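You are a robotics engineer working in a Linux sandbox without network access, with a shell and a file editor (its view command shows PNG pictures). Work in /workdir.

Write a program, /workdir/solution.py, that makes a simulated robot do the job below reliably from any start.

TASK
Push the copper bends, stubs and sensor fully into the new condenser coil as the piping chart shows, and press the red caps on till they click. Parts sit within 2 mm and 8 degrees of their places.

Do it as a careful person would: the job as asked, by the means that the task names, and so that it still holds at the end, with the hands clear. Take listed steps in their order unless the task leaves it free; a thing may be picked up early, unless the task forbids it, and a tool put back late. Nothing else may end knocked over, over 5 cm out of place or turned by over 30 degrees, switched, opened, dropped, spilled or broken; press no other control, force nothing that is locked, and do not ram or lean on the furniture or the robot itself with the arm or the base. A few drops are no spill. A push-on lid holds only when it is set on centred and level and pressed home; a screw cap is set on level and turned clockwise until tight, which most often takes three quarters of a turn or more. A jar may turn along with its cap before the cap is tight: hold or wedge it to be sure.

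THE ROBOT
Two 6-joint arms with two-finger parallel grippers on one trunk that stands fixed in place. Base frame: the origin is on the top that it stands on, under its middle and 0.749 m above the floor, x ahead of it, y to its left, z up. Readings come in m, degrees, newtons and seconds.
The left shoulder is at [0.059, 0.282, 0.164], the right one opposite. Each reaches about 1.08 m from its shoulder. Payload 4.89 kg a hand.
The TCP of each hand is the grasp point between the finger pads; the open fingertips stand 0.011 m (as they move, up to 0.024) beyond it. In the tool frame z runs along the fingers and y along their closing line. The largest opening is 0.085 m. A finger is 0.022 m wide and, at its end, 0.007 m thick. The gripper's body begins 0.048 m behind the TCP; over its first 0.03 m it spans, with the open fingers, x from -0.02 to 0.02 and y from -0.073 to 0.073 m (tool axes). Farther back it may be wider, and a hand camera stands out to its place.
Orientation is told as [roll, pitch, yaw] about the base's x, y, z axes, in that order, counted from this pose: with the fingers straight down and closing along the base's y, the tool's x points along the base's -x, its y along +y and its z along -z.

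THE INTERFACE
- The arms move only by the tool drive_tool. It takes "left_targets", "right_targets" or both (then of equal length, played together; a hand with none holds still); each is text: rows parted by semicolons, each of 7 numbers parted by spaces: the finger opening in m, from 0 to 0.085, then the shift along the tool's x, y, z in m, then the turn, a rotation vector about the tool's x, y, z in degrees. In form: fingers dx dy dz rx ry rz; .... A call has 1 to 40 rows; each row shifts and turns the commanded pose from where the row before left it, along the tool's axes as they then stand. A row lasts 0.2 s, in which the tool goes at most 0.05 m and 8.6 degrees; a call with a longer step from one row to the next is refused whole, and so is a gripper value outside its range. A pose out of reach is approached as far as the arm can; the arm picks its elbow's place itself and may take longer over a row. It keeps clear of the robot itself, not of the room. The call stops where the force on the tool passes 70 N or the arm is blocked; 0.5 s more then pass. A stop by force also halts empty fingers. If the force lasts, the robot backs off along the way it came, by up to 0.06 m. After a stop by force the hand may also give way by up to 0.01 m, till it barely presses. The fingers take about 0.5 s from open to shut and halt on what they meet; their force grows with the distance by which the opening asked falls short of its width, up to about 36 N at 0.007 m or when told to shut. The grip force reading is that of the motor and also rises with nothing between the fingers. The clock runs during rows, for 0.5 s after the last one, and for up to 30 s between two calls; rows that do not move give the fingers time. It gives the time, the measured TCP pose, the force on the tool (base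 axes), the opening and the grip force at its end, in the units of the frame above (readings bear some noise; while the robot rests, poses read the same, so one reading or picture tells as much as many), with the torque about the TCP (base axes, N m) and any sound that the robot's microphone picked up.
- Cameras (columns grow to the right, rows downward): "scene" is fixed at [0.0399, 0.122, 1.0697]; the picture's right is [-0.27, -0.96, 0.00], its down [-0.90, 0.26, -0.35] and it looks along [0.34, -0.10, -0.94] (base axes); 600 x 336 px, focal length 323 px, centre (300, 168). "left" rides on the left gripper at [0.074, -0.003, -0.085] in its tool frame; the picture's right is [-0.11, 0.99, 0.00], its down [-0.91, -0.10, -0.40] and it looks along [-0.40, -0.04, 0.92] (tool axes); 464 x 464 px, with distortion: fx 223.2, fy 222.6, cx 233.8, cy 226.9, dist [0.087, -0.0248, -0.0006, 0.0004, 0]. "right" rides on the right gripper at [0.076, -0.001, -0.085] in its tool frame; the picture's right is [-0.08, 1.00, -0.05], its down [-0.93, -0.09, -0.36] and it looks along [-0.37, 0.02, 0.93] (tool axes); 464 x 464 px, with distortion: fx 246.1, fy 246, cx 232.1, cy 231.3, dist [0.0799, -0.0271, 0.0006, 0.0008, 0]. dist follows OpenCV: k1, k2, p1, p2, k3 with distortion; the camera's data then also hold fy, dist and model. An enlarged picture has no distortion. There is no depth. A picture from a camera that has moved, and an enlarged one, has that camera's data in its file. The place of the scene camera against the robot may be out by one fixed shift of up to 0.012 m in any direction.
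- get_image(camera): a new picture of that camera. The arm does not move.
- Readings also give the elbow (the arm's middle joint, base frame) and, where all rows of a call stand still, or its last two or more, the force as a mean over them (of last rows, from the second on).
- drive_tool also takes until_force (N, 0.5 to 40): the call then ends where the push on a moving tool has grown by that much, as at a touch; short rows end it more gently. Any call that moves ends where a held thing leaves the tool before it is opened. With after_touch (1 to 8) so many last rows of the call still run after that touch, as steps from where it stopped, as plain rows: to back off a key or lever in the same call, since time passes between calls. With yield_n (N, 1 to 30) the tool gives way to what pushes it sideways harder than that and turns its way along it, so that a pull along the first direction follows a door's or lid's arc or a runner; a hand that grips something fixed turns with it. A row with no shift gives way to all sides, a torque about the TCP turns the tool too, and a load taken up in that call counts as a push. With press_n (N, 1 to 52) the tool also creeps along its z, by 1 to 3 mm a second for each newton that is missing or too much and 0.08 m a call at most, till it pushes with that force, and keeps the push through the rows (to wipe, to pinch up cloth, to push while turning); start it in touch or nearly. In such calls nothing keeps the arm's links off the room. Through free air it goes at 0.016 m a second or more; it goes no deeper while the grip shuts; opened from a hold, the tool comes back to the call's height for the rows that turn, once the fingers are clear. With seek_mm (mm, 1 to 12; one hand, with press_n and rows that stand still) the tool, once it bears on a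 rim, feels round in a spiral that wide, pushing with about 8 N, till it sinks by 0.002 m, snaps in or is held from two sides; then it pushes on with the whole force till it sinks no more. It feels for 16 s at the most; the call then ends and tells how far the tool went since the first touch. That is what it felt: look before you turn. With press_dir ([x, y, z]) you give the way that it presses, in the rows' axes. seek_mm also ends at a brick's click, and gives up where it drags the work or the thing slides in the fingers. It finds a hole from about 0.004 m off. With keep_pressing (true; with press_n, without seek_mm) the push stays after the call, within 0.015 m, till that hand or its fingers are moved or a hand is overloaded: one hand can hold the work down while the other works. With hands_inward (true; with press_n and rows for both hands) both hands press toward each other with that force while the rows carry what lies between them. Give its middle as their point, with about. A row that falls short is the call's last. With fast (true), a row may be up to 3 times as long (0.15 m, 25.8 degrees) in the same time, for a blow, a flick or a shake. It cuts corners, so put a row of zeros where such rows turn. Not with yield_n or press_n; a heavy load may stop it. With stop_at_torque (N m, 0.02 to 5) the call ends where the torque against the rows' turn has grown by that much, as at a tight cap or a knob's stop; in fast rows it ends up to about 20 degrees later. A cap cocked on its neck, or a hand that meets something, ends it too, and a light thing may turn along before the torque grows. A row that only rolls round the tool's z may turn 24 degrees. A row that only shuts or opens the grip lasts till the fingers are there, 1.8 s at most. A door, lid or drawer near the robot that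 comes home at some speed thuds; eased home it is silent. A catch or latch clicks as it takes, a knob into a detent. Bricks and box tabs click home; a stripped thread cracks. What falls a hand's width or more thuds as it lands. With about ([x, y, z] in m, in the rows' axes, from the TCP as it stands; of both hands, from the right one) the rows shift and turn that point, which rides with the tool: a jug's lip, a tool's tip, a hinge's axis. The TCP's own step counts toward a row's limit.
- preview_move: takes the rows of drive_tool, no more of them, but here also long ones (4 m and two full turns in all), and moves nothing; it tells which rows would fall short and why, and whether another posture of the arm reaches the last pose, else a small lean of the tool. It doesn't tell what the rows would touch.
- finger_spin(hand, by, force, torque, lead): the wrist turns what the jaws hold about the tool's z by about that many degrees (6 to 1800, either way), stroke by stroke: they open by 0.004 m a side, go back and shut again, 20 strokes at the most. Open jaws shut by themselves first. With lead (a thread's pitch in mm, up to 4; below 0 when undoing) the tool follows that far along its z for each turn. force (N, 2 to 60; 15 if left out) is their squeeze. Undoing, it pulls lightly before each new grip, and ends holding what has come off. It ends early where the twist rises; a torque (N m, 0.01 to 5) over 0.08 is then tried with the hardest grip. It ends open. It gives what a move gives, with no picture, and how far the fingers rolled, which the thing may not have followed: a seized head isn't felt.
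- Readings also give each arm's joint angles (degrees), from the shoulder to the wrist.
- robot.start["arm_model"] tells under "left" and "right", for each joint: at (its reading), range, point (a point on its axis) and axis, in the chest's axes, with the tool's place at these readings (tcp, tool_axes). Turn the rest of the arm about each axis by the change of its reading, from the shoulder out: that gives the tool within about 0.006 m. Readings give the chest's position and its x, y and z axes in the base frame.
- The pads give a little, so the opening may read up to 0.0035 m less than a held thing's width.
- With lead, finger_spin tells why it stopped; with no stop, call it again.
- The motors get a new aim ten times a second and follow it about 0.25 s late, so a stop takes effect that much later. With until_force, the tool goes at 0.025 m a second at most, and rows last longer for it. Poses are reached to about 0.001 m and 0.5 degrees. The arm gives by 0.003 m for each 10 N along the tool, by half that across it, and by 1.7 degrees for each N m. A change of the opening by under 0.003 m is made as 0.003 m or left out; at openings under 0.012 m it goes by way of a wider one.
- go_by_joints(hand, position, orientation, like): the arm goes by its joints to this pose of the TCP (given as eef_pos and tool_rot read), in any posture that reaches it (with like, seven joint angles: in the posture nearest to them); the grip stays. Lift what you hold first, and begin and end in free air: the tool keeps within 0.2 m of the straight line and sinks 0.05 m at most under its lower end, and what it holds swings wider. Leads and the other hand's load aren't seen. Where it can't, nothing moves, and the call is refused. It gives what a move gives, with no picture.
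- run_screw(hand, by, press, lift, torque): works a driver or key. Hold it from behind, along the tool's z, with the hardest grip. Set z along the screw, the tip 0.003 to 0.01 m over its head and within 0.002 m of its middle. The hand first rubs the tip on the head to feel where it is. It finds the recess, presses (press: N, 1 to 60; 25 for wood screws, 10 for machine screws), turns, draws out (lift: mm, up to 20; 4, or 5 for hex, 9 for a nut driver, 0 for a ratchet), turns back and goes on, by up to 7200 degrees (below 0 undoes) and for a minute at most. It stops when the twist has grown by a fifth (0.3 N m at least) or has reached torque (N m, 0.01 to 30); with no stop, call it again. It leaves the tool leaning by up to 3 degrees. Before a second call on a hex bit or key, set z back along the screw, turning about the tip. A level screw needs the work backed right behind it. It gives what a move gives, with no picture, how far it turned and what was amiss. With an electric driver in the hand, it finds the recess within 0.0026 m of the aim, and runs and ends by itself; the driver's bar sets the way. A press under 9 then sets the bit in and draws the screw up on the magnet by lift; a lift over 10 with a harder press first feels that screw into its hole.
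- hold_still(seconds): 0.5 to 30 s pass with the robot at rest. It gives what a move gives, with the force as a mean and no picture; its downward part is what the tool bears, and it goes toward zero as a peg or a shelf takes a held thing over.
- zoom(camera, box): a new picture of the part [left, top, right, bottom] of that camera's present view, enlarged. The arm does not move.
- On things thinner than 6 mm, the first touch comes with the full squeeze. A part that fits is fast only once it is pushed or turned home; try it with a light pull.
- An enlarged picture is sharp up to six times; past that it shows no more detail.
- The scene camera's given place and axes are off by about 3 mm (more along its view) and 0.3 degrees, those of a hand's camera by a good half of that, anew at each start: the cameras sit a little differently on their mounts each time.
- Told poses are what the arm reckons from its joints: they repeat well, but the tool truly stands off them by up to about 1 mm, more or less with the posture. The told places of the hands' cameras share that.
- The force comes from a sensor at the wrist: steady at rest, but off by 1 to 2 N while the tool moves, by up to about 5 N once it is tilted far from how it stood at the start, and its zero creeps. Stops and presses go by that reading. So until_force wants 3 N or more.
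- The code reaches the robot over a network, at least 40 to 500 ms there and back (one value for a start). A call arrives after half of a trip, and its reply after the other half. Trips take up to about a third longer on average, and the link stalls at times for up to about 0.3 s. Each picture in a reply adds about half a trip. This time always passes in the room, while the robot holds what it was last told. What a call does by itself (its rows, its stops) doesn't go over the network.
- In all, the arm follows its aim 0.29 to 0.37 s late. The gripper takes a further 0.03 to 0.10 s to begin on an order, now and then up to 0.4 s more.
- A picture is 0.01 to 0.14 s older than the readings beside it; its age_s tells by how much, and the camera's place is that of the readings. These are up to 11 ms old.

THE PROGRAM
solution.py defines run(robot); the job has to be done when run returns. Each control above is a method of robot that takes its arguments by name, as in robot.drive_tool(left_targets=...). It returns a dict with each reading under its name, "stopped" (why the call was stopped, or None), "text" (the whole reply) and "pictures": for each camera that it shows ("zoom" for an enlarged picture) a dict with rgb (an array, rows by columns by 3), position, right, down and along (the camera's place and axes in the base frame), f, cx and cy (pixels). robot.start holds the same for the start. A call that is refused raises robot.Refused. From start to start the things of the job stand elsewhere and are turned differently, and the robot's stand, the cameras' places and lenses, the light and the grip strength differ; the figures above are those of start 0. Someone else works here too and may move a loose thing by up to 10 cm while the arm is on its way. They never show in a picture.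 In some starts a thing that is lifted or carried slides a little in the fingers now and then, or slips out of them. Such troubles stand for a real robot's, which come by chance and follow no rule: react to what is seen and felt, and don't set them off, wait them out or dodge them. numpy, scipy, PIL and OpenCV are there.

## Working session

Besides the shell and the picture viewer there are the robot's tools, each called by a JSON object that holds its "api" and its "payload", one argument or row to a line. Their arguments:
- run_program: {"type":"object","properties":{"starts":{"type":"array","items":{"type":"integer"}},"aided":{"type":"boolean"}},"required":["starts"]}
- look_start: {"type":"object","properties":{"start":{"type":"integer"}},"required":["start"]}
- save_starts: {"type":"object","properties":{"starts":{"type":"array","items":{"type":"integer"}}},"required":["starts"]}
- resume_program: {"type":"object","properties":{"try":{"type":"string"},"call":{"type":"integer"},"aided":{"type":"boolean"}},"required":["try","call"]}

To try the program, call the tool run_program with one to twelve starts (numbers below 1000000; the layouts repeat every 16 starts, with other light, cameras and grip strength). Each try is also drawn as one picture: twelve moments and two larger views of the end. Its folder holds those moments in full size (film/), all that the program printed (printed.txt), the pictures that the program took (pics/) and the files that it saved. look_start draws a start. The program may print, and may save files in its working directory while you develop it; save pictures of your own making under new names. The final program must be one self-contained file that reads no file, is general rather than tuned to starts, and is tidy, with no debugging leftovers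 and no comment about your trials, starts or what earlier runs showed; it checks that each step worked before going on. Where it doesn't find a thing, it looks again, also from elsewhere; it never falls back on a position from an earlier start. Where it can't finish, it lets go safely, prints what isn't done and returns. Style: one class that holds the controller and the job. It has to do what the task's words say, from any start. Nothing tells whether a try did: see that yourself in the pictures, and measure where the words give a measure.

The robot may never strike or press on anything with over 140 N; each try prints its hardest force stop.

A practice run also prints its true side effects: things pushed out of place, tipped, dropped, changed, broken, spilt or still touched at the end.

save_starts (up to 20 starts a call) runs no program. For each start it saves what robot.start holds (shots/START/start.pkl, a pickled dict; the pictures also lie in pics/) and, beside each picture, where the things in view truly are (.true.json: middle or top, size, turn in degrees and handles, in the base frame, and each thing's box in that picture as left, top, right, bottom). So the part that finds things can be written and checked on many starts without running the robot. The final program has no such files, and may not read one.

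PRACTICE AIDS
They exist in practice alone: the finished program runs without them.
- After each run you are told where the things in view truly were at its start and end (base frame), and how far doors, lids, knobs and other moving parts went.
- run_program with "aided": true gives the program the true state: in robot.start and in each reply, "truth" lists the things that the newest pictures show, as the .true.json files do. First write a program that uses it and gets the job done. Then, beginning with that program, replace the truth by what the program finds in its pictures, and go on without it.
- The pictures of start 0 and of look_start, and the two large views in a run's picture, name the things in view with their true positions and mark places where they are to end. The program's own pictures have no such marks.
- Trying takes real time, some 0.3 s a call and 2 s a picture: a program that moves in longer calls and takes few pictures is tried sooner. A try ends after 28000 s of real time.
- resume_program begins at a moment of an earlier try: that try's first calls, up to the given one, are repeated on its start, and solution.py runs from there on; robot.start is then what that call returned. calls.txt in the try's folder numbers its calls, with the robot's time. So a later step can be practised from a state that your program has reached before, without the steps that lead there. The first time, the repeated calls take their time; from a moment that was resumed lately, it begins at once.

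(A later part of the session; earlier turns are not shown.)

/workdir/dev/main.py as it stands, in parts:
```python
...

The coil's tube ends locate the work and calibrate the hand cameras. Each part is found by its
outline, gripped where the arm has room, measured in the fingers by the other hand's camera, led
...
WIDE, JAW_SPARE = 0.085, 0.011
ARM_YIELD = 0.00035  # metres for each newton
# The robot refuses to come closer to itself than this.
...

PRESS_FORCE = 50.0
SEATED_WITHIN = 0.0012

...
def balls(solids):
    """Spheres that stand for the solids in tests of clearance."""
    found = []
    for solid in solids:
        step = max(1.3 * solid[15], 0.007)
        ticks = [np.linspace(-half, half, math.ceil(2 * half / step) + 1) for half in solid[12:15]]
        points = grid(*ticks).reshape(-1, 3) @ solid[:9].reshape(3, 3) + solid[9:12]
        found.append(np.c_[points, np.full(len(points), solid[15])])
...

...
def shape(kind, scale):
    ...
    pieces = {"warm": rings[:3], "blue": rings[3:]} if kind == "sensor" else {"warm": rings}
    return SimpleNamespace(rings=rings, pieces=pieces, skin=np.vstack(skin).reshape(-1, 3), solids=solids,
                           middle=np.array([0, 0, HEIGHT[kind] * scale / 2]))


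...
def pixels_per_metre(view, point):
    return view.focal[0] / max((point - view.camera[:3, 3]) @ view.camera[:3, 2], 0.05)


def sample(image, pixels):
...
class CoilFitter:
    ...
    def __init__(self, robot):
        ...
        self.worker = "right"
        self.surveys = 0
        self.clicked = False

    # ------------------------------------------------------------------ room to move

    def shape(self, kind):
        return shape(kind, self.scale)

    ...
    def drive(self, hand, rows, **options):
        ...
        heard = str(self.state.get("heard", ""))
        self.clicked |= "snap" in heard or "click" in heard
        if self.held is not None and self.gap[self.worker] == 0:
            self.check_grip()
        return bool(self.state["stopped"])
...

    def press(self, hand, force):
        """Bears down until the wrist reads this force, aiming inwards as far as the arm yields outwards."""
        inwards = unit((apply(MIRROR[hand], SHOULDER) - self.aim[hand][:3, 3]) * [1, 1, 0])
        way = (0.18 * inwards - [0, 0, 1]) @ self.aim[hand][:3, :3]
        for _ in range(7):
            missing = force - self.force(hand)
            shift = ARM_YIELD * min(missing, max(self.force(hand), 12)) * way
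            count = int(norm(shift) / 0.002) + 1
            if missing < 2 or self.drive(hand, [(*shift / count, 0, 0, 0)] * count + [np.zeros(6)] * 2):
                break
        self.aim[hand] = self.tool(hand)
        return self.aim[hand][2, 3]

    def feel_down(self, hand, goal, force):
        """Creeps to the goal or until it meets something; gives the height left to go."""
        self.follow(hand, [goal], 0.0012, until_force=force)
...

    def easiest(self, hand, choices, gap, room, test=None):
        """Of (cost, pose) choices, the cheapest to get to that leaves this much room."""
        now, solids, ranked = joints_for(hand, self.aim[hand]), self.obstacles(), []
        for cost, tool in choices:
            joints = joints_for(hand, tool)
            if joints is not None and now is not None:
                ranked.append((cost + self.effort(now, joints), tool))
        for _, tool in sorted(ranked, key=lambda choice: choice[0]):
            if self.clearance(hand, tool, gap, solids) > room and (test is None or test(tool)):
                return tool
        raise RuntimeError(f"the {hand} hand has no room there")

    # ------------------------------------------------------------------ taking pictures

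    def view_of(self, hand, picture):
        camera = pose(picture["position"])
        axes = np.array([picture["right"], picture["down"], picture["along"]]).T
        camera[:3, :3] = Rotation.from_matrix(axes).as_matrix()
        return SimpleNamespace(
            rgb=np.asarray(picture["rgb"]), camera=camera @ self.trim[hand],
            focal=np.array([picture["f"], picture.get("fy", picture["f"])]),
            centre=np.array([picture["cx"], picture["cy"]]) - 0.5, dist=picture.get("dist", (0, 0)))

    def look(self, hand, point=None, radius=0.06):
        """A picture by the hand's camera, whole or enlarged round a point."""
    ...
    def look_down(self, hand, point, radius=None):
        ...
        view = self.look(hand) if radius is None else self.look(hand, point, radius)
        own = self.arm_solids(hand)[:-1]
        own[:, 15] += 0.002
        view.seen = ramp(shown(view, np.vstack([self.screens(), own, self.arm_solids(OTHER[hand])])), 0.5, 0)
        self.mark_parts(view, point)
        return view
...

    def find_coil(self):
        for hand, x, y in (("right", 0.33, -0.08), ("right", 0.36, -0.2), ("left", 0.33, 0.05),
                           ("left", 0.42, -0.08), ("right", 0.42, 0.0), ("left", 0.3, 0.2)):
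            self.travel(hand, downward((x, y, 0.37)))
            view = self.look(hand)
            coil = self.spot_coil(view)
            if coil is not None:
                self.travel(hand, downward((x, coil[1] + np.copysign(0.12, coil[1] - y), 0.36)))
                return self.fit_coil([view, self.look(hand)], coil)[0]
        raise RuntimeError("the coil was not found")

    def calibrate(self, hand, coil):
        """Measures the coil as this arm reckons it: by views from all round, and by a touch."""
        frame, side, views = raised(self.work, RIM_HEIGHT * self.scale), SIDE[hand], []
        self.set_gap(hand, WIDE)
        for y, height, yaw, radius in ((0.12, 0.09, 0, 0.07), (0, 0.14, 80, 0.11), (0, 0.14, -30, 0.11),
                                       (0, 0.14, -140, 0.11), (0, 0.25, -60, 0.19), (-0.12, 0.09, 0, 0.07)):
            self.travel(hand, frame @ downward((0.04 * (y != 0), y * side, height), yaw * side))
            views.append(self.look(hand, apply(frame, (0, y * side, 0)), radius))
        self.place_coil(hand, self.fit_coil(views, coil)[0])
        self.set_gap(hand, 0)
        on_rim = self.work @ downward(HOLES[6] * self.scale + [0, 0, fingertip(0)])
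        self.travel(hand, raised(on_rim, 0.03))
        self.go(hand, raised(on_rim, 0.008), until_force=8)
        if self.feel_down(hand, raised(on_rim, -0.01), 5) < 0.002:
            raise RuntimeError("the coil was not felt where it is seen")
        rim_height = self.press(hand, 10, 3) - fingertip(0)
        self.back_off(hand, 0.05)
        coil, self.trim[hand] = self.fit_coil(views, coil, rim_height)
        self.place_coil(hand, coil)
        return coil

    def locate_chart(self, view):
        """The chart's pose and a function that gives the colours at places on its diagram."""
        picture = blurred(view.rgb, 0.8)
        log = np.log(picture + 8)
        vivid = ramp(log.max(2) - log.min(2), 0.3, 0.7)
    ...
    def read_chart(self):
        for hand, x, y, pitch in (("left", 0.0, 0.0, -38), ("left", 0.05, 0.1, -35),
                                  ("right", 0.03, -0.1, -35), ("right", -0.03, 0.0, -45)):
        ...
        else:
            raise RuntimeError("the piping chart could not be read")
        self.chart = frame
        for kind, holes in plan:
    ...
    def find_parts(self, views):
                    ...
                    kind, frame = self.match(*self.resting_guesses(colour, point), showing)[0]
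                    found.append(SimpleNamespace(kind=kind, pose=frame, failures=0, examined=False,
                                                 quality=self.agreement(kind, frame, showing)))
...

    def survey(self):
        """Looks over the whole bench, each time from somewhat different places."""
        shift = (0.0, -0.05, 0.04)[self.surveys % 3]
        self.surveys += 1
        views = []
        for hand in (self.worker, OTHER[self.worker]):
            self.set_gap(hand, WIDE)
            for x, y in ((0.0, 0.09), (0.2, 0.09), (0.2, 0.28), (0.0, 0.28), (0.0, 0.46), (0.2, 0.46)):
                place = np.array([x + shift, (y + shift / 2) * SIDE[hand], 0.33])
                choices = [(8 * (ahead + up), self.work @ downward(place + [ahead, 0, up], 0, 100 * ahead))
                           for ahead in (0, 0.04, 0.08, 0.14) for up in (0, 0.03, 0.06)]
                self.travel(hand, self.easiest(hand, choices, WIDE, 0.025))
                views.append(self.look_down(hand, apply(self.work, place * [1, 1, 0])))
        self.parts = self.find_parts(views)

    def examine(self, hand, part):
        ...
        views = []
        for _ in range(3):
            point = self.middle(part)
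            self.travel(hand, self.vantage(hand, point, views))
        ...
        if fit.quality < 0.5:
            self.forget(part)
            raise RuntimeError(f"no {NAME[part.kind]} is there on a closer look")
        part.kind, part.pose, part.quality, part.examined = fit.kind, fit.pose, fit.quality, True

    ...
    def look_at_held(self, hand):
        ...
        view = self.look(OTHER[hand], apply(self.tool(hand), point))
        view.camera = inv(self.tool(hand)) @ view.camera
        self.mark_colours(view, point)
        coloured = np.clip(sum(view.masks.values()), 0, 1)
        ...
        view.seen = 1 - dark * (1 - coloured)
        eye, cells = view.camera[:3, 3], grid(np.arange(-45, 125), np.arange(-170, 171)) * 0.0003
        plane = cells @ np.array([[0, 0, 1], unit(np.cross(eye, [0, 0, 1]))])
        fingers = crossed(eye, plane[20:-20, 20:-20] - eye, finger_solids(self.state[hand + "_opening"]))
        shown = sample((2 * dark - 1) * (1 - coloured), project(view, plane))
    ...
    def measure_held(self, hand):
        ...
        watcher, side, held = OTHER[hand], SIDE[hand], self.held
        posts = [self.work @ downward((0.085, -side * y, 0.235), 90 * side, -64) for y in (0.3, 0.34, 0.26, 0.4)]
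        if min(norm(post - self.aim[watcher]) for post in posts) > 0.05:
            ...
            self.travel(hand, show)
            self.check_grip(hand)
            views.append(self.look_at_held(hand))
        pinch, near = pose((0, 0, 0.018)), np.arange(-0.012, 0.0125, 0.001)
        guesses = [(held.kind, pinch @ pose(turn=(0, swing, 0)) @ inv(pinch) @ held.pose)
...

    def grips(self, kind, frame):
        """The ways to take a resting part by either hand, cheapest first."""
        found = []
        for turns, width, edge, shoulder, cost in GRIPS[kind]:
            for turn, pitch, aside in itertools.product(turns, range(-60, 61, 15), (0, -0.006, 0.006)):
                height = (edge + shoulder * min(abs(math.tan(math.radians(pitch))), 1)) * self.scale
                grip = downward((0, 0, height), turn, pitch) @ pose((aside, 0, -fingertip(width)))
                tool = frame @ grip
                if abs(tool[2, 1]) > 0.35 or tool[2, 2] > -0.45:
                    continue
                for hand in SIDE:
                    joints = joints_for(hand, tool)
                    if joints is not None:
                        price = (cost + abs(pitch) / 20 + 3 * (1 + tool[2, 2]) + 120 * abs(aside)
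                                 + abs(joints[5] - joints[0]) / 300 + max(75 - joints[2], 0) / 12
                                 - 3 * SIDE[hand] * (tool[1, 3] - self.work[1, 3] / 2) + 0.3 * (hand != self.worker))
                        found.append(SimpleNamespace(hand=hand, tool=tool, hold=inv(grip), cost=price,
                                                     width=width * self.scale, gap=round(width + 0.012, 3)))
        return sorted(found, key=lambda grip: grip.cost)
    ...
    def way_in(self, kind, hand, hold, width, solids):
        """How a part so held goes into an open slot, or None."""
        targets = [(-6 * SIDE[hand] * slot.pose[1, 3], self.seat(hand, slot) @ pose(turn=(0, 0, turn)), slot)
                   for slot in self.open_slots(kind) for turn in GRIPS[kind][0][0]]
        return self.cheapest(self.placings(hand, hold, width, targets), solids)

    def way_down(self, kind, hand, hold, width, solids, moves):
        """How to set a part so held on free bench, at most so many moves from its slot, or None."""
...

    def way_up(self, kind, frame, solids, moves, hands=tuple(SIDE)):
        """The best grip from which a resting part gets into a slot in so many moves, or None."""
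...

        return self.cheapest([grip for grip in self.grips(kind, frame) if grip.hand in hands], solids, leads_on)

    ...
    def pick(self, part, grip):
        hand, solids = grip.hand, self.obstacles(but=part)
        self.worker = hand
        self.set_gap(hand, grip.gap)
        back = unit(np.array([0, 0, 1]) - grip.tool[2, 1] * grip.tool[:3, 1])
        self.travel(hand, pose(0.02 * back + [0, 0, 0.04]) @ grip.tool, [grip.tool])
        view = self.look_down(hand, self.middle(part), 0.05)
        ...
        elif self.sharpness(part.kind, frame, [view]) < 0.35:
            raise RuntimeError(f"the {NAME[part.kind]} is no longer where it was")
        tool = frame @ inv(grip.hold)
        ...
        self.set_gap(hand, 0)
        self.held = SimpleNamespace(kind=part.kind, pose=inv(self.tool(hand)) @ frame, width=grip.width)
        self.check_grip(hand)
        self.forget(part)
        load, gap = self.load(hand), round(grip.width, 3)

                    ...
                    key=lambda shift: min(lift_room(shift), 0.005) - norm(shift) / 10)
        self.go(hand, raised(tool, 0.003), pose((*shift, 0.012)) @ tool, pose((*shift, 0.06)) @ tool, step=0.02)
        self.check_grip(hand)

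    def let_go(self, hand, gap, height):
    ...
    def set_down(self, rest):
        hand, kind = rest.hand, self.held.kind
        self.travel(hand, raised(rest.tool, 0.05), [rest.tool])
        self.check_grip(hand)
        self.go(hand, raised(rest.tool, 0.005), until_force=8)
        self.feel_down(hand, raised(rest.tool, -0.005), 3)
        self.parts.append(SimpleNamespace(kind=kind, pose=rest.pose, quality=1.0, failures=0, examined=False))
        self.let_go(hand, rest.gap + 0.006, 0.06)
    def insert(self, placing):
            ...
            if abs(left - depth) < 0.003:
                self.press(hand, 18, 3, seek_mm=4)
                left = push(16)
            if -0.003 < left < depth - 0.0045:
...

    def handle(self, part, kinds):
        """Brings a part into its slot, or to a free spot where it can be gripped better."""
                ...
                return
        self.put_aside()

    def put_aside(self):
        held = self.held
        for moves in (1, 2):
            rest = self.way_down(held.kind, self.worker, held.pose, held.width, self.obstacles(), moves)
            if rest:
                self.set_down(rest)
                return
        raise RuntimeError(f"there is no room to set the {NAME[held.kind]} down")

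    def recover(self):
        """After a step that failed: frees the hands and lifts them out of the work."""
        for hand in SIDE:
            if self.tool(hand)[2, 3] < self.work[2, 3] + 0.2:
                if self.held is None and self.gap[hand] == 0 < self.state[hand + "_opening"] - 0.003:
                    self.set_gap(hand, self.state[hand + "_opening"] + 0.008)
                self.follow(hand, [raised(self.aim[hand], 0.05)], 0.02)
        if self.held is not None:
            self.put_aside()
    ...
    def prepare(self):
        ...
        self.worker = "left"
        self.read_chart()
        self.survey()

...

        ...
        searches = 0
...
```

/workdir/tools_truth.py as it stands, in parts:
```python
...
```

```bash
cd /workdir && grep -h -A1 "heard" runs/012_*/log.txt | grep -v "^--" | cut -c1-110 | sed 's/call [0-9]* t [0-9.]*//' | head -60; grep -h "press " runs/012_*/log.txt | python3 -c "
import sys,re,collections,numpy as np
R=collections.defaultdict(list)
for l in sys.stdin:
    m=re.search(r'press (\w+) \w+ from \[([^\]]*)\] to \[([^\]]*)\] \[([^\]]*)\]',l)
    f=float(m.group(4).split(',')[2])
    if f>40: R[m.group(1)].append(float(m.group(3).split()[2]))
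for k in R: print(k,len(R[k]),np.percentile(R[k],[0,10,50,90,100]))
"
```

```text
   NOTE  ['heard: thud']
   NOTE  ["left hand out of reach, approached as far as the arm can: row 2 (row 2: the arm wou
   NOTE  ['heard: snap']
  press cap right from [0.3 0.1 1.1] to [ 0.3 -0.4 -0.1] [-1.6, 1.2, 50.3] click
   NOTE  ['heard: snap']
  press cap right from [ 0.2 -0.1  1.4] to [-0.   0.2  0.1] [-2.6, 1.7, 50.8] click
   NOTE  ['heard: snap']
  press cap right from [0.4 0.1 1.8] to [ 0.6 -0.2  0.4] [-1.7, 0.6, 22.0] click
   NOTE  ['heard: snap']
  press cap right from [-0.1  0.4  1.8] to [-0.1 -0.2  0.1] [-0.2, 0.5, 18.2] click
   NOTE  ['heard: thud']
SETBACK the right hand was held up  ['handle', 'handle', 'measure_held', 'travel', 'go']
   NOTE  ['heard: thud']
survey 120 call 857 cpu 2.8
   NOTE  ['heard: thud']
SETBACK the right hand was held up  ['handle', 'handle', 'measure_held', 'travel', 'go']
   NOTE  ['heard: thud']
SETBACK the right hand was held up  ['handle', 'handle', 'measure_held', 'travel', 'go']
   NOTE  ['heard: snap']
  press cap left from [-0.1  0.2  1.3] to [-0.5  0.2 -0. ] [-2.2, -1.0, 50.0] click
short 48 [-1.5  -1.03 -0.9  -0.67 -0.5 ]
tall 13 [-0.8  -0.56 -0.4   0.    0.1 ]
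necked 15 [-0.6  -0.06  0.3   0.5   0.6 ]
collared 16 [-0.2   0.05  0.3   0.5   0.5 ]
sensor 5 [-0.1   0.1   0.4   0.62  0.7 ]
cap 5 [-0.3  -0.22 -0.1   0.06  0.1 ]
```

```bash
cd /workdir/dev && cat > p2.py <<'EOF'
from ed import Ed
e=Ed()
e.rep("ARM_YIELD = 0.00035 ","ARM_YIELD = 0.0003 ")
e.rep("PRESS_FORCE = 50.0\n","PRESS_FORCES = (51, 56, 61)\n")
e.fn('press','''    def press(self, hand, force):
        """Bears down until the wrist reads this force, aiming inwards as far as the arm yields outwards."""
        inwards = unit((apply(MIRROR[hand], SHOULDER) - self.aim[hand][:3, 3]) * [1, 1, 0])
        way = (0.18 * inwards - [0, 0, 1]) @ self.aim[hand][:3, :3]
        lowest = self.tool(hand)[2, 3] - 0.015
        for _ in range(7):
            missing = force - self.force(hand)
            if missing < 2 or self.tool(hand)[2, 3] < lowest:
                break
            count = int(missing / 7) + 1
            if self.drive(hand, [(*ARM_YIELD * missing / count * way, 0, 0, 0)] * count + [np.zeros(6)]):
                break
        self.aim[hand] = self.tool(hand)
        return self.aim[hand][2, 3]
''')
e.rep('''        self.clicked |= "snap" in heard or "click" in heard
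''','''        self.clicks += "snap" in heard or "click" in heard
''')
e.rep('''        self.surveys = 0
        self.clicked = False
''','''        self.surveys = 0
        self.surveyed = False
        self.clicks = 0
        self.mishaps = []
        self.tried = []
        self.random = np.random.default_rng(0)
''')
e.rep('''        own = self.arm_solids(hand)[:-1]
        own[:, 15] += 0.002
        view.seen = ramp(shown(view, np.vstack([self.screens(), own, self.arm_solids(OTHER[hand])])), 0.5, 0)
''','''        arms = np.vstack([self.arm_solids(hand)[:-1], self.arm_solids(OTHER[hand])])
        view.seen = ramp(shown(view, np.vstack([self.screens(), padded(arms, 0.002)])), 0.5, 0)
''')
e.fn('easiest','''    def easiest(self, hand, choices, gap, room, test=None):
        """Of (cost, pose) choices, the cheapest to get to that leaves this much room."""
        now, solids, ranked = joints_for(hand, self.aim[hand]), self.obstacles(), []
        for cost, tool in choices:
            joints = joints_for(hand, tool)
            if joints is not None and now is not None:
                ranked.append((cost + self.effort(now, joints), tool))
        for _, tool in sorted(ranked, key=lambda choice: choice[0]):
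            if self.clearance(hand, tool, gap, solids) > room and (test is None or test(tool)):
                return tool
        raise RuntimeError(f"the {hand} hand has no room there")

    def visit(self, hand, frame, yaw=0.0, pitch=0.0):
        """Takes the open hand to a viewpoint, or as near to it as there is room; False if it cannot."""
        offsets = grid((0, 0.04, 0.08, 0.14), np.arange(4) * 0.05 * SIDE[hand], (0, 0.03, 0.06)).reshape(-1, 3)
        choices = [(8 * abs(offset).sum(), frame @ pose(offset, (0, 100 * offset[0], 0)) @ downward((0, 0, 0), yaw, pitch))
                   for offset in offsets]
        try:
            self.set_gap(hand, WIDE)
            self.travel(hand, self.easiest(hand, choices, WIDE, 0.02))
            return True
        except RuntimeError:
            return False
''')
e.fn('find_coil','''    def find_coil(self):
        for hand, x, y in (("right", 0.33, -0.08), ("right", 0.36, -0.2), ("left", 0.33, 0.05),
                           ("left", 0.42, -0.08), ("right", 0.42, -0.32), ("left", 0.3, 0.2)):
            if self.visit(hand, pose((x, y, 0.37))):
                view = self.look(hand)
                coil = self.spot_coil(view)
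                if coil is not None:
                    self.visit(hand, pose((x, coil[1] + np.copysign(0.12, coil[1] - y), 0.36)))
                    return self.fit_coil([view, self.look(hand)], coil)[0]
        raise RuntimeError("the coil was not found")
''')
e.fn('calibrate','''    def calibrate(self, hand, coil):
        """Measures the coil as this arm reckons it: by views from all round, and by a touch."""
        frame, side, views = raised(self.work, RIM_HEIGHT * self.scale), SIDE[hand], []
        for y, height, yaw, radius in ((0.12, 0.09, 0, 0.07), (0, 0.14, 80, 0.11), (0, 0.14, -30, 0.11),
                                       (0, 0.14, -140, 0.11), (0, 0.25, -60, 0.19), (-0.12, 0.09, 0, 0.07)):
            if self.visit(hand, frame @ pose((0.04 * (y != 0), y * side, height)), yaw * side):
                views.append(self.look(hand, apply(frame, (0, y * side, 0)), radius))
        if len(views) < 3:
            raise RuntimeError(f"the {hand} hand cannot get over the coil")
        self.place_coil(hand, self.fit_coil(views, coil)[0])
        self.set_gap(hand, 0)
        over_rims = [(30 * abs(hole[1]), self.work @ downward(hole * self.scale + [0, 0, fingertip(0) + 0.03]))
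                     for hole in HOLES]
        above = self.easiest(hand, over_rims, 0, 0.025)
        self.travel(hand, above, [raised(above, -0.03)])
        zero = self.force(hand)
        self.go(hand, raised(above, -0.022), until_force=8)
        if self.feel_down(hand, raised(above, -0.04), 5) < 0.002:
            raise RuntimeError("the coil was not felt where it is seen")
        rim_height = self.press(hand, zero + 11) - fingertip(0)
        self.back_off(hand, 0.05)
        coil, self.trim[hand] = self.fit_coil(views, coil, rim_height)
        self.place_coil(hand, coil)
        return coil
''')
e.span('''        for hand, x, y, pitch in (("left", 0.0, 0.0, -38)''','''        else:
            raise RuntimeError("the piping''','''        for (x, y, pitch), hand in itertools.product(((0, 0, -38), (0.04, 0.1, -35), (0.03, -0.1, -35)), SIDE):
            if self.visit(hand, self.work @ pose((x, y, 0.34)), 0, pitch):
                frame, colours_at = self.locate_chart(self.look(hand))
                plan = self.decode_chart(colours_at)
                if plan:
                    break
''')
e.fn('survey','''    def survey(self):
        """Looks over the whole bench, each time from somewhat different places."""
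        shift = (0.0, -0.05, 0.04)[self.surveys % 3]
        self.surveys += 1
        views = []
        for hand in (self.worker, OTHER[self.worker]):
            for x, y in ((0.0, 0.09), (0.2, 0.09), (0.2, 0.28), (0.0, 0.28), (0.0, 0.46), (0.2, 0.46)):
                spot = self.work @ pose((x + shift, (y + shift / 2) * SIDE[hand], 0))
                if self.visit(hand, raised(spot, 0.33)):
                    views.append(self.look_down(hand, spot[:3, 3]))
        if len(views) < 2:
            raise RuntimeError("the bench could not be looked over")
        self.parts, self.surveyed = self.find_parts(views), True
''')
e.rep('''            self.forget(part)
            raise RuntimeError(f"no {NAME[part.kind]} is there on a closer look")
''','''            raise self.missing(f"no {NAME[part.kind]} is there on a closer look")
''')
e.fn('forget','''    def missing(self, message):
        """The error for a part that is not where it was thought to be; it calls for a new survey."""
        self.surveyed = False
        return RuntimeError(message)
''')
e.rep("pose=frame, failures=0, examined=False,","pose=frame, examined=False,")
e.rep('''        view.camera = inv(self.tool(hand)) @ view.camera
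''','''        view.camera = inv(self.tool(hand)) @ self.coil[hand] @ inv(self.coil[OTHER[hand]]) @ view.camera
''')
e.span('''        fingers = crossed(eye, plane[20:-20''','''        return view

    def measure_held''','''        fingers = crossed(eye, plane[:, 20:-20] - eye, finger_solids(self.state[hand + "_opening"]))
        votes = sample((2 * dark - 1) * (1 - coloured), project(view, plane))
        score = cv2.matchTemplate(votes, 2 * fingers.astype(np.float32) - 1, cv2.TM_CCORR)
        view.camera = pose(plane[0, 20] - plane[0, blurred(score, 1.5).argmax()]) @ view.camera
''')
e.rep("grid(np.arange(-45, 125), np.arange(-170, 171))","grid(np.arange(-25, 105), np.arange(-170, 171))")
e.span('''        posts = [self.work @ downward((0.085''','''        pinch, near =''','''        middle = self.work @ pose((0.12, max(-0.12 - self.work[1, 3], 0), 0.24))
        posts = [middle @ downward((0, -side * y, -0.005), 90 * side, -64) for y in (0.3, 0.34, 0.26, 0.4)]
        if min(norm(post - self.aim[watcher]) for post in posts) > 0.05:
            self.set_gap(watcher, WIDE)
            self.travel(watcher, self.easiest(watcher, zip(range(4), posts), WIDE, 0.015))
        views = []
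        for yaws in ((35, -35, 145, -145), None):
            yaws = yaws or (-yaw, 180 - yaw)
            show = self.easiest(hand, [(0, middle @ downward((0, side * 0.04, 0), yaw)) for yaw in yaws], 0, 0.02)
            yaw = turn_of(inv(self.work) @ show @ DOWN)[2]
            self.travel(hand, show)
            views.append(self.look_at_held(hand))
''')
e.fn('grips','''    def grips(self, kind, frame):
        """The ways to take a resting part by either hand, cheapest first."""
        found = []
        for cost, hold, width in holds(kind, self.scale):
            tool = frame @ hold
            if abs(tool[2, 1]) > 0.35 or tool[2, 2] > -0.45:
                continue
            cost += 3 * (1 + tool[2, 2]) + 3 * abs(tool[2, 1])
            cost += 2 * sum(norm((tool - other) * [1, 1, 1, 20]) < 0.6 for other in self.tried)
            for hand in SIDE:
                joints = joints_for(hand, tool)
                if joints is not None:
                    price = (cost + abs(joints[5] - joints[0]) / 300 + max(75 - joints[2], 0) / 12
                             - 3 * SIDE[hand] * (tool[1, 3] + self.work[1, 3] / 2) + 0.3 * (hand != self.worker))
                    found.append(SimpleNamespace(hand=hand, tool=tool, hold=inv(hold), cost=price,
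                                                 width=width, gap=round(width + JAW_SPARE, 3)))
        return sorted(found, key=lambda grip: grip.cost)
''')
e.rep('''        found = []
        for cost, frame, slot in targets:
            tool = frame @ inv(hold)
            joints = joints_for(hand, tool) if tool[2, 2] < -0.4 else None
''','''        found, offset = [], inv(hold)
        for cost, frame, slot in targets:
            tool = frame @ offset
            joints = joints_for(hand, tool) if tool[2, 2] < -0.4 and abs(tool[2, 1]) < 0.2 else None
''')
e.rep('''self.seat(hand, slot) @ pose(turn=(0, 0, turn)), slot)
                   for slot in self.open_slots(kind) for turn in GRIPS[kind][0][0]]''','''self.seat(hand, slot) @ spin, slot)
                   for slot in self.open_slots(kind) for spin in self.shape(kind).spins]''')
e.rep('''solids=solids,
                           middle=np.array([0, 0, HEIGHT[kind] * scale / 2]))''','''solids=solids,
                           spins=[pose(turn=turn) for turn in (FACES if kind in SPAN else ALL_ROUND)],
                           middle=np.array([0, 0, HEIGHT[kind] * scale / 2]))''')
e.span('''    def way_down(''','''    def way_up(''','''    def free_spots(self, solids):
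        """A few roomy places on the bench, each with the room round it."""
        spots = apply(self.work, grid(np.arange(-0.14, 0.25, 0.02), np.arange(-0.4, 0.41, 0.02), 0).reshape(-1, 3))
        worth, found = np.minimum(distances(spots, solids), 0.09), []
        worth[norm(abs(spots[:, :2]) - abs(SHOULDER[:2]), axis=1) < 0.27] = 0
        while worth.max() > 0.04 and len(found) < 6:
            found.append((spots[worth.argmax()], worth.max()))
            worth[norm(spots - found[-1][0], axis=1) < 0.12] = 0
        return found

    def way_down(self, kind, hand, hold, width, solids, moves):
        """How to set a part so held on free bench, so many moves from its slot (0: anyhow), or None."""
        body = self.shape(kind)
        if moves == 0:
            height = max(apply(hold, body.skin)[:, 2].max(), fingertip(0) + 0.002)
            stances = [pose((0, 0, height), turn) @ DOWN @ hold for turn in ALL_ROUND[::2]]
        elif moves == 1:
            stances = [pose(turn=turn) for turn in ALL_ROUND[::2]]
        else:
            stances = [stance @ spin for stance in self.stances(kind, 45) for spin in body.spins]
        targets = [(norm(spot - self.aim[hand][:3, 3]) - 20 * room, pose(spot) @ stance, None)
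                   for spot, room in self.free_spots(solids) for stance in stances]
        return self.cheapest(self.placings(hand, hold, width, targets), solids,
                             lambda rest: moves == 0 or self.way_up(kind, rest.pose, solids, moves))

''')
e.rep('''solids, moves, hands=tuple(SIDE)):''','''solids, moves):''')
e.rep('''self.cheapest([grip for grip in self.grips(kind, frame) if grip.hand in hands], solids, leads_on)''','''self.cheapest(self.grips(kind, frame), solids, leads_on)''')
e.fn('check_grip','''    def spans(self, hand, width):
        return -0.0035 < self.state[hand + "_opening"] - width < 0.005

    def check_grip(self):
        hand, held = self.worker, self.held
        fallen = "left the tool" in str(self.state["stopped"])
        if self.spans(hand, held.width) and not fallen:
            return
        self.aim[hand], held.width = self.tool(hand), self.state[hand + "_opening"]
        if fallen or held.width < 0.003:
            self.held = None
        raise self.missing(f"the {NAME[held.kind]} has slipped")
''')
e.rep('''        self.worker = hand
        self.set_gap(hand, grip.gap)
''','''        self.worker = hand
        self.tried.append(grip.tool)
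        self.set_gap(hand, grip.gap)
''')
e.rep('''raise RuntimeError(f"the {NAME[part.kind]} is no longer where it was")''','''raise self.missing(f"the {NAME[part.kind]} is no longer where it was")''')
e.rep('''        self.held = SimpleNamespace(kind=part.kind, pose=inv(self.tool(hand)) @ frame, width=grip.width)
        self.check_grip(hand)
        self.forget(part)
''','''        if not self.spans(hand, grip.width):
            self.set_gap(hand, grip.gap)
            raise self.missing(f"the fingers missed the {NAME[part.kind]}")
        self.held = SimpleNamespace(kind=part.kind, pose=inv(self.tool(hand)) @ frame, width=grip.width)
        self.parts = [other for other in self.parts if other is not part]
''')
e.rep('''pose((*shift, 0.06)) @ tool, step=0.02)
        self.check_grip(hand)
''','''pose((*shift, 0.06)) @ tool, step=0.02)
''')
e.rep('''[rest.tool])
        self.check_grip(hand)
''','''[rest.tool])
''')
e.rep("quality=1.0, failures=0, examined=False","quality=1.0, examined=False")
e.rep('''        self.check_grip(hand)
        self.clicked = False
''','')
e.rep('''                self.press(hand, 18, 3, seek_mm=4)
''','''                way = [float(v) for v in -self.aim[hand][2, :3]]
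                self.drive(hand, np.zeros((3, 6)), press_n=18, press_dir=way, seek_mm=4)
                self.aim[hand] = self.tool(hand)
''')
e.span('''        for _ in range(3):
            self.travel(hand, above)''','''    def handle(''','''        self.travel(hand, above, [raised(above, -hover)])
        zero = self.force(hand)
        self.follow(hand, [raised(above, -hover - 0.004)], 0.0025, until_force=5)
        proud = self.tool(hand)[2, 3] - top[2]
        caps_home = sum(other.home for other in self.slots if other.kind == "cap")
        for force in PRESS_FORCES:
            if not slot.home and -0.0025 < proud < DEPTH[slot.kind] - 0.002:
                proud = self.press(hand, zero + force) - top[2]
                slot.home = -0.0025 < proud < SEATED_WITHIN and (slot.kind != "cap" or self.clicks > caps_home)
        self.back_off(hand, 0.05)
        slot.filled = proud > -0.0025
        if not slot.filled:
            raise self.missing(f"no {NAME[slot.kind]} is felt at {slot.label}")
        if not slot.home:
            raise RuntimeError(f"the {NAME[slot.kind]} at {slot.label} does not go home")

''')
e.fn('put_aside','''    def put_aside(self):
        held = self.held
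        for moves in (1, 2, 0):
            rest = self.way_down(held.kind, self.worker, held.pose, held.width, self.obstacles(), moves)
            if rest:
                self.set_down(rest)
                return
        raise RuntimeError(f"there is no room to set the {NAME[held.kind]} down")
''')
e.fn('recover','''    def recover(self):
        """After a step that failed: lifts the hands out of the work and frees them."""
        for hand in SIDE:
            if self.tool(hand)[2, 3] < self.work[2, 3] + 0.2:
                self.follow(hand, [raised(self.aim[hand], 0.05)], 0.02, until_force=20)
        if self.held is not None:
            self.put_aside()
''')
e.rep('''        self.read_chart()
        self.survey()
''','''        self.read_chart()
''')
e.fn('do_stage','''    def failures(self, place):
        return sum(norm(place - mishap) < 0.02 for mishap in self.mishaps)

    def next_step(self, kinds):
        """The step that brings this stage on, its arguments, and where it is done; None if there is none."""
        for slot in self.slots:
            place = (self.work @ slot.pose)[:3, 3]
            if slot.kind in kinds and slot.filled and not slot.home and self.failures(place) < 2:
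                hands = sorted(SIDE, key=lambda hand: -SIDE[hand] * place[1])
                return self.press_home, (hands[self.failures(place)], slot), place
        wanted = [kind for kind in kinds if self.open_slots(kind)]
        choice = [part for part in self.parts if part.kind in (wanted if part.examined else kinds)
                  and self.failures(self.middle(part)) < 3]
        if not wanted or not choice:
            return None
        part = min(choice, key=lambda part: 2 * self.failures(self.middle(part)) + (part.pose[2, 2] < 0.9)
                   + 2 * (part.quality < 0.45) - SIDE[self.worker] * part.pose[1, 3])
        return self.handle, (part, kinds), self.middle(part)

    def do_stage(self, kinds):
        slots = [slot for slot in self.slots if slot.kind in kinds and not slot.home]
        self.mishaps, self.tried, searches = [], [], 0
        for _ in range(10 + 3 * len(slots)):
            if self.held is not None:
                self.attempt(self.recover)
                continue
            wanted = any(self.open_slots(kind) for kind in kinds)
            if wanted and not self.surveyed:
                self.attempt(self.survey)
            found = self.next_step(kinds)
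            if found is None:
                if not wanted or searches == 3:
                    return
                searches, self.surveyed = searches + 1, False
            elif not self.attempt(found[0], *found[1]):
                self.mishaps.append(found[2])
                self.attempt(self.recover)
''')
e.save()
EOF
python p2.py; grep -n "check_grip\|clicked\|forget\|failures=" main.py
```

```text
547:            self.check_grip()
1265:    def check_grip(self):
```

```bash
cd /workdir/dev && python - <<'EOF'
from ed import Ed
e=Ed()
e.rep('''        self.aim[hand], held.width = self.tool(hand), self.state[hand + "_opening"]
''','''        self.aim = {either: self.tool(either) for either in SIDE}
        held.width = self.state[hand + "_opening"]
''')
e.save()
from off import *
import collections
names=collections.Counter()
for i in range(16):
    O={}
    for s in range(i,56,16):
        for t in truth(s):
            names[t['name']]+=1
            if t['name'] not in KN: O[t['name']]=t
    print(i,[(k[:12],O[k]['centre'][:2],O[k].get('yaw')) for k in O if 'coil' in k or 'chart' in k],len(layout(i)))
print(names)
P=np.array([t['centre'] for i in range(16) for t in layout(i)]); print(P.min(0),P.max(0))
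EOF
for d in ../runs/012_* ../runs/010_start0; do echo $(basename $d) $(grep ^coil $d/log.txt | tail -1 | cut -c1-52) $(grep ^chart $d/log.txt); done
```

```text
0 [('piping chart', [0.584, -0.048], -93.0)] 17
1 [] 17
2 [('piping chart', [0.632, -0.017], -88.0)] 16
3 [] 17
4 [('piping chart', [0.564, 0.0], -99.0)] 17
5 [('piping chart', [0.585, -0.189], -92.0)] 16
6 [('piping chart', [0.577, -0.081], -97.0)] 17
7 [('piping chart', [0.604, -0.179], -99.0)] 17
8 [('piping chart', [0.609, -0.09], -96.0)] 17
9 [] 16
10 [('piping chart', [0.582, -0.109], -93.0)] 17
11 [] 16
12 [('piping chart', [0.611, -0.025], -90.0)] 17
13 [] 17
14 [('piping chart', [0.521, -0.203], -85.0)] 16
15 [] 17
Counter({'short return bend': 435, 'tall crossover bend': 109, 'collared gas stub': 105, 'necked liquid stub': 91, 'red dust cap': 87, 'blue coil sensor': 40, 'piping chart': 15, 'black test plug': 6, 'red test plug': 1})
[ 0.115 -0.729 -0.002] [0.66  0.429 0.035]
012_start1 coil [ 0.362 -0.0307 0.0904 4.8178 0.9628] [-0.3 chart [0.1958 0.0519 0. ] True
012_start10 coil [ 0.3258 -0.1456 0.0892 -4.2436 0.9912] [-0.4
012_start11 coil [ 0.3092 -0.2827 0.0881 -5.5658 1.0121] [1.1
012_start12 coil [ 0.3378 -0.0662 0.0837 -3.8546 0.9755] [-2.7 chart [0.1919 0.0557 0. ] True
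012_start2 coil [ 0.3548 -0.0325 0.0898 2.8009 0.9856] [-0.9 chart [0.1971 0.0043 0. ] True
012_start3 coil [ 0.333 -0.1588 0.0897 -4.9276 1.0148] [-3.3
012_start4 coil [ 0.2885 0.0149 0.0855 -4.8471 0.9679] [-2.3 chart [0.1962 0.0142 0. ] True
012_start5 coil [ 0.3109 -0.0981 0.0953 -2.7435 1.0045] [ 0.2 chart [ 0.204 -0.0799 0. ] True
012_start6 coil [ 0.323 -0.0393 0.0857 -6.911 0.9781] [-1.2 chart [ 0.1806 -0.0102 0. ] True
012_start7 coil [ 0.3411 -0.093 0.0895 -3.7953 0.9626] [-1.9 chart [ 0.1941 -0.063 0. ] True
012_start8 coil [ 0.3434 -0.0612 0.0944 -3.2282 1.0088] [-1.5 chart [ 0.1884 -0.0099 0. ] True
012_start9 coil [ 0.3538 -0.1469 0.0898 -3.2016 0.985 ] [-2.7
010_start0 coil [ 0.3192 -0.0128 0.0866 -1.8781 1.001 ] [-1.5 chart [ 0.1859 -0.0256 0. ] True
```

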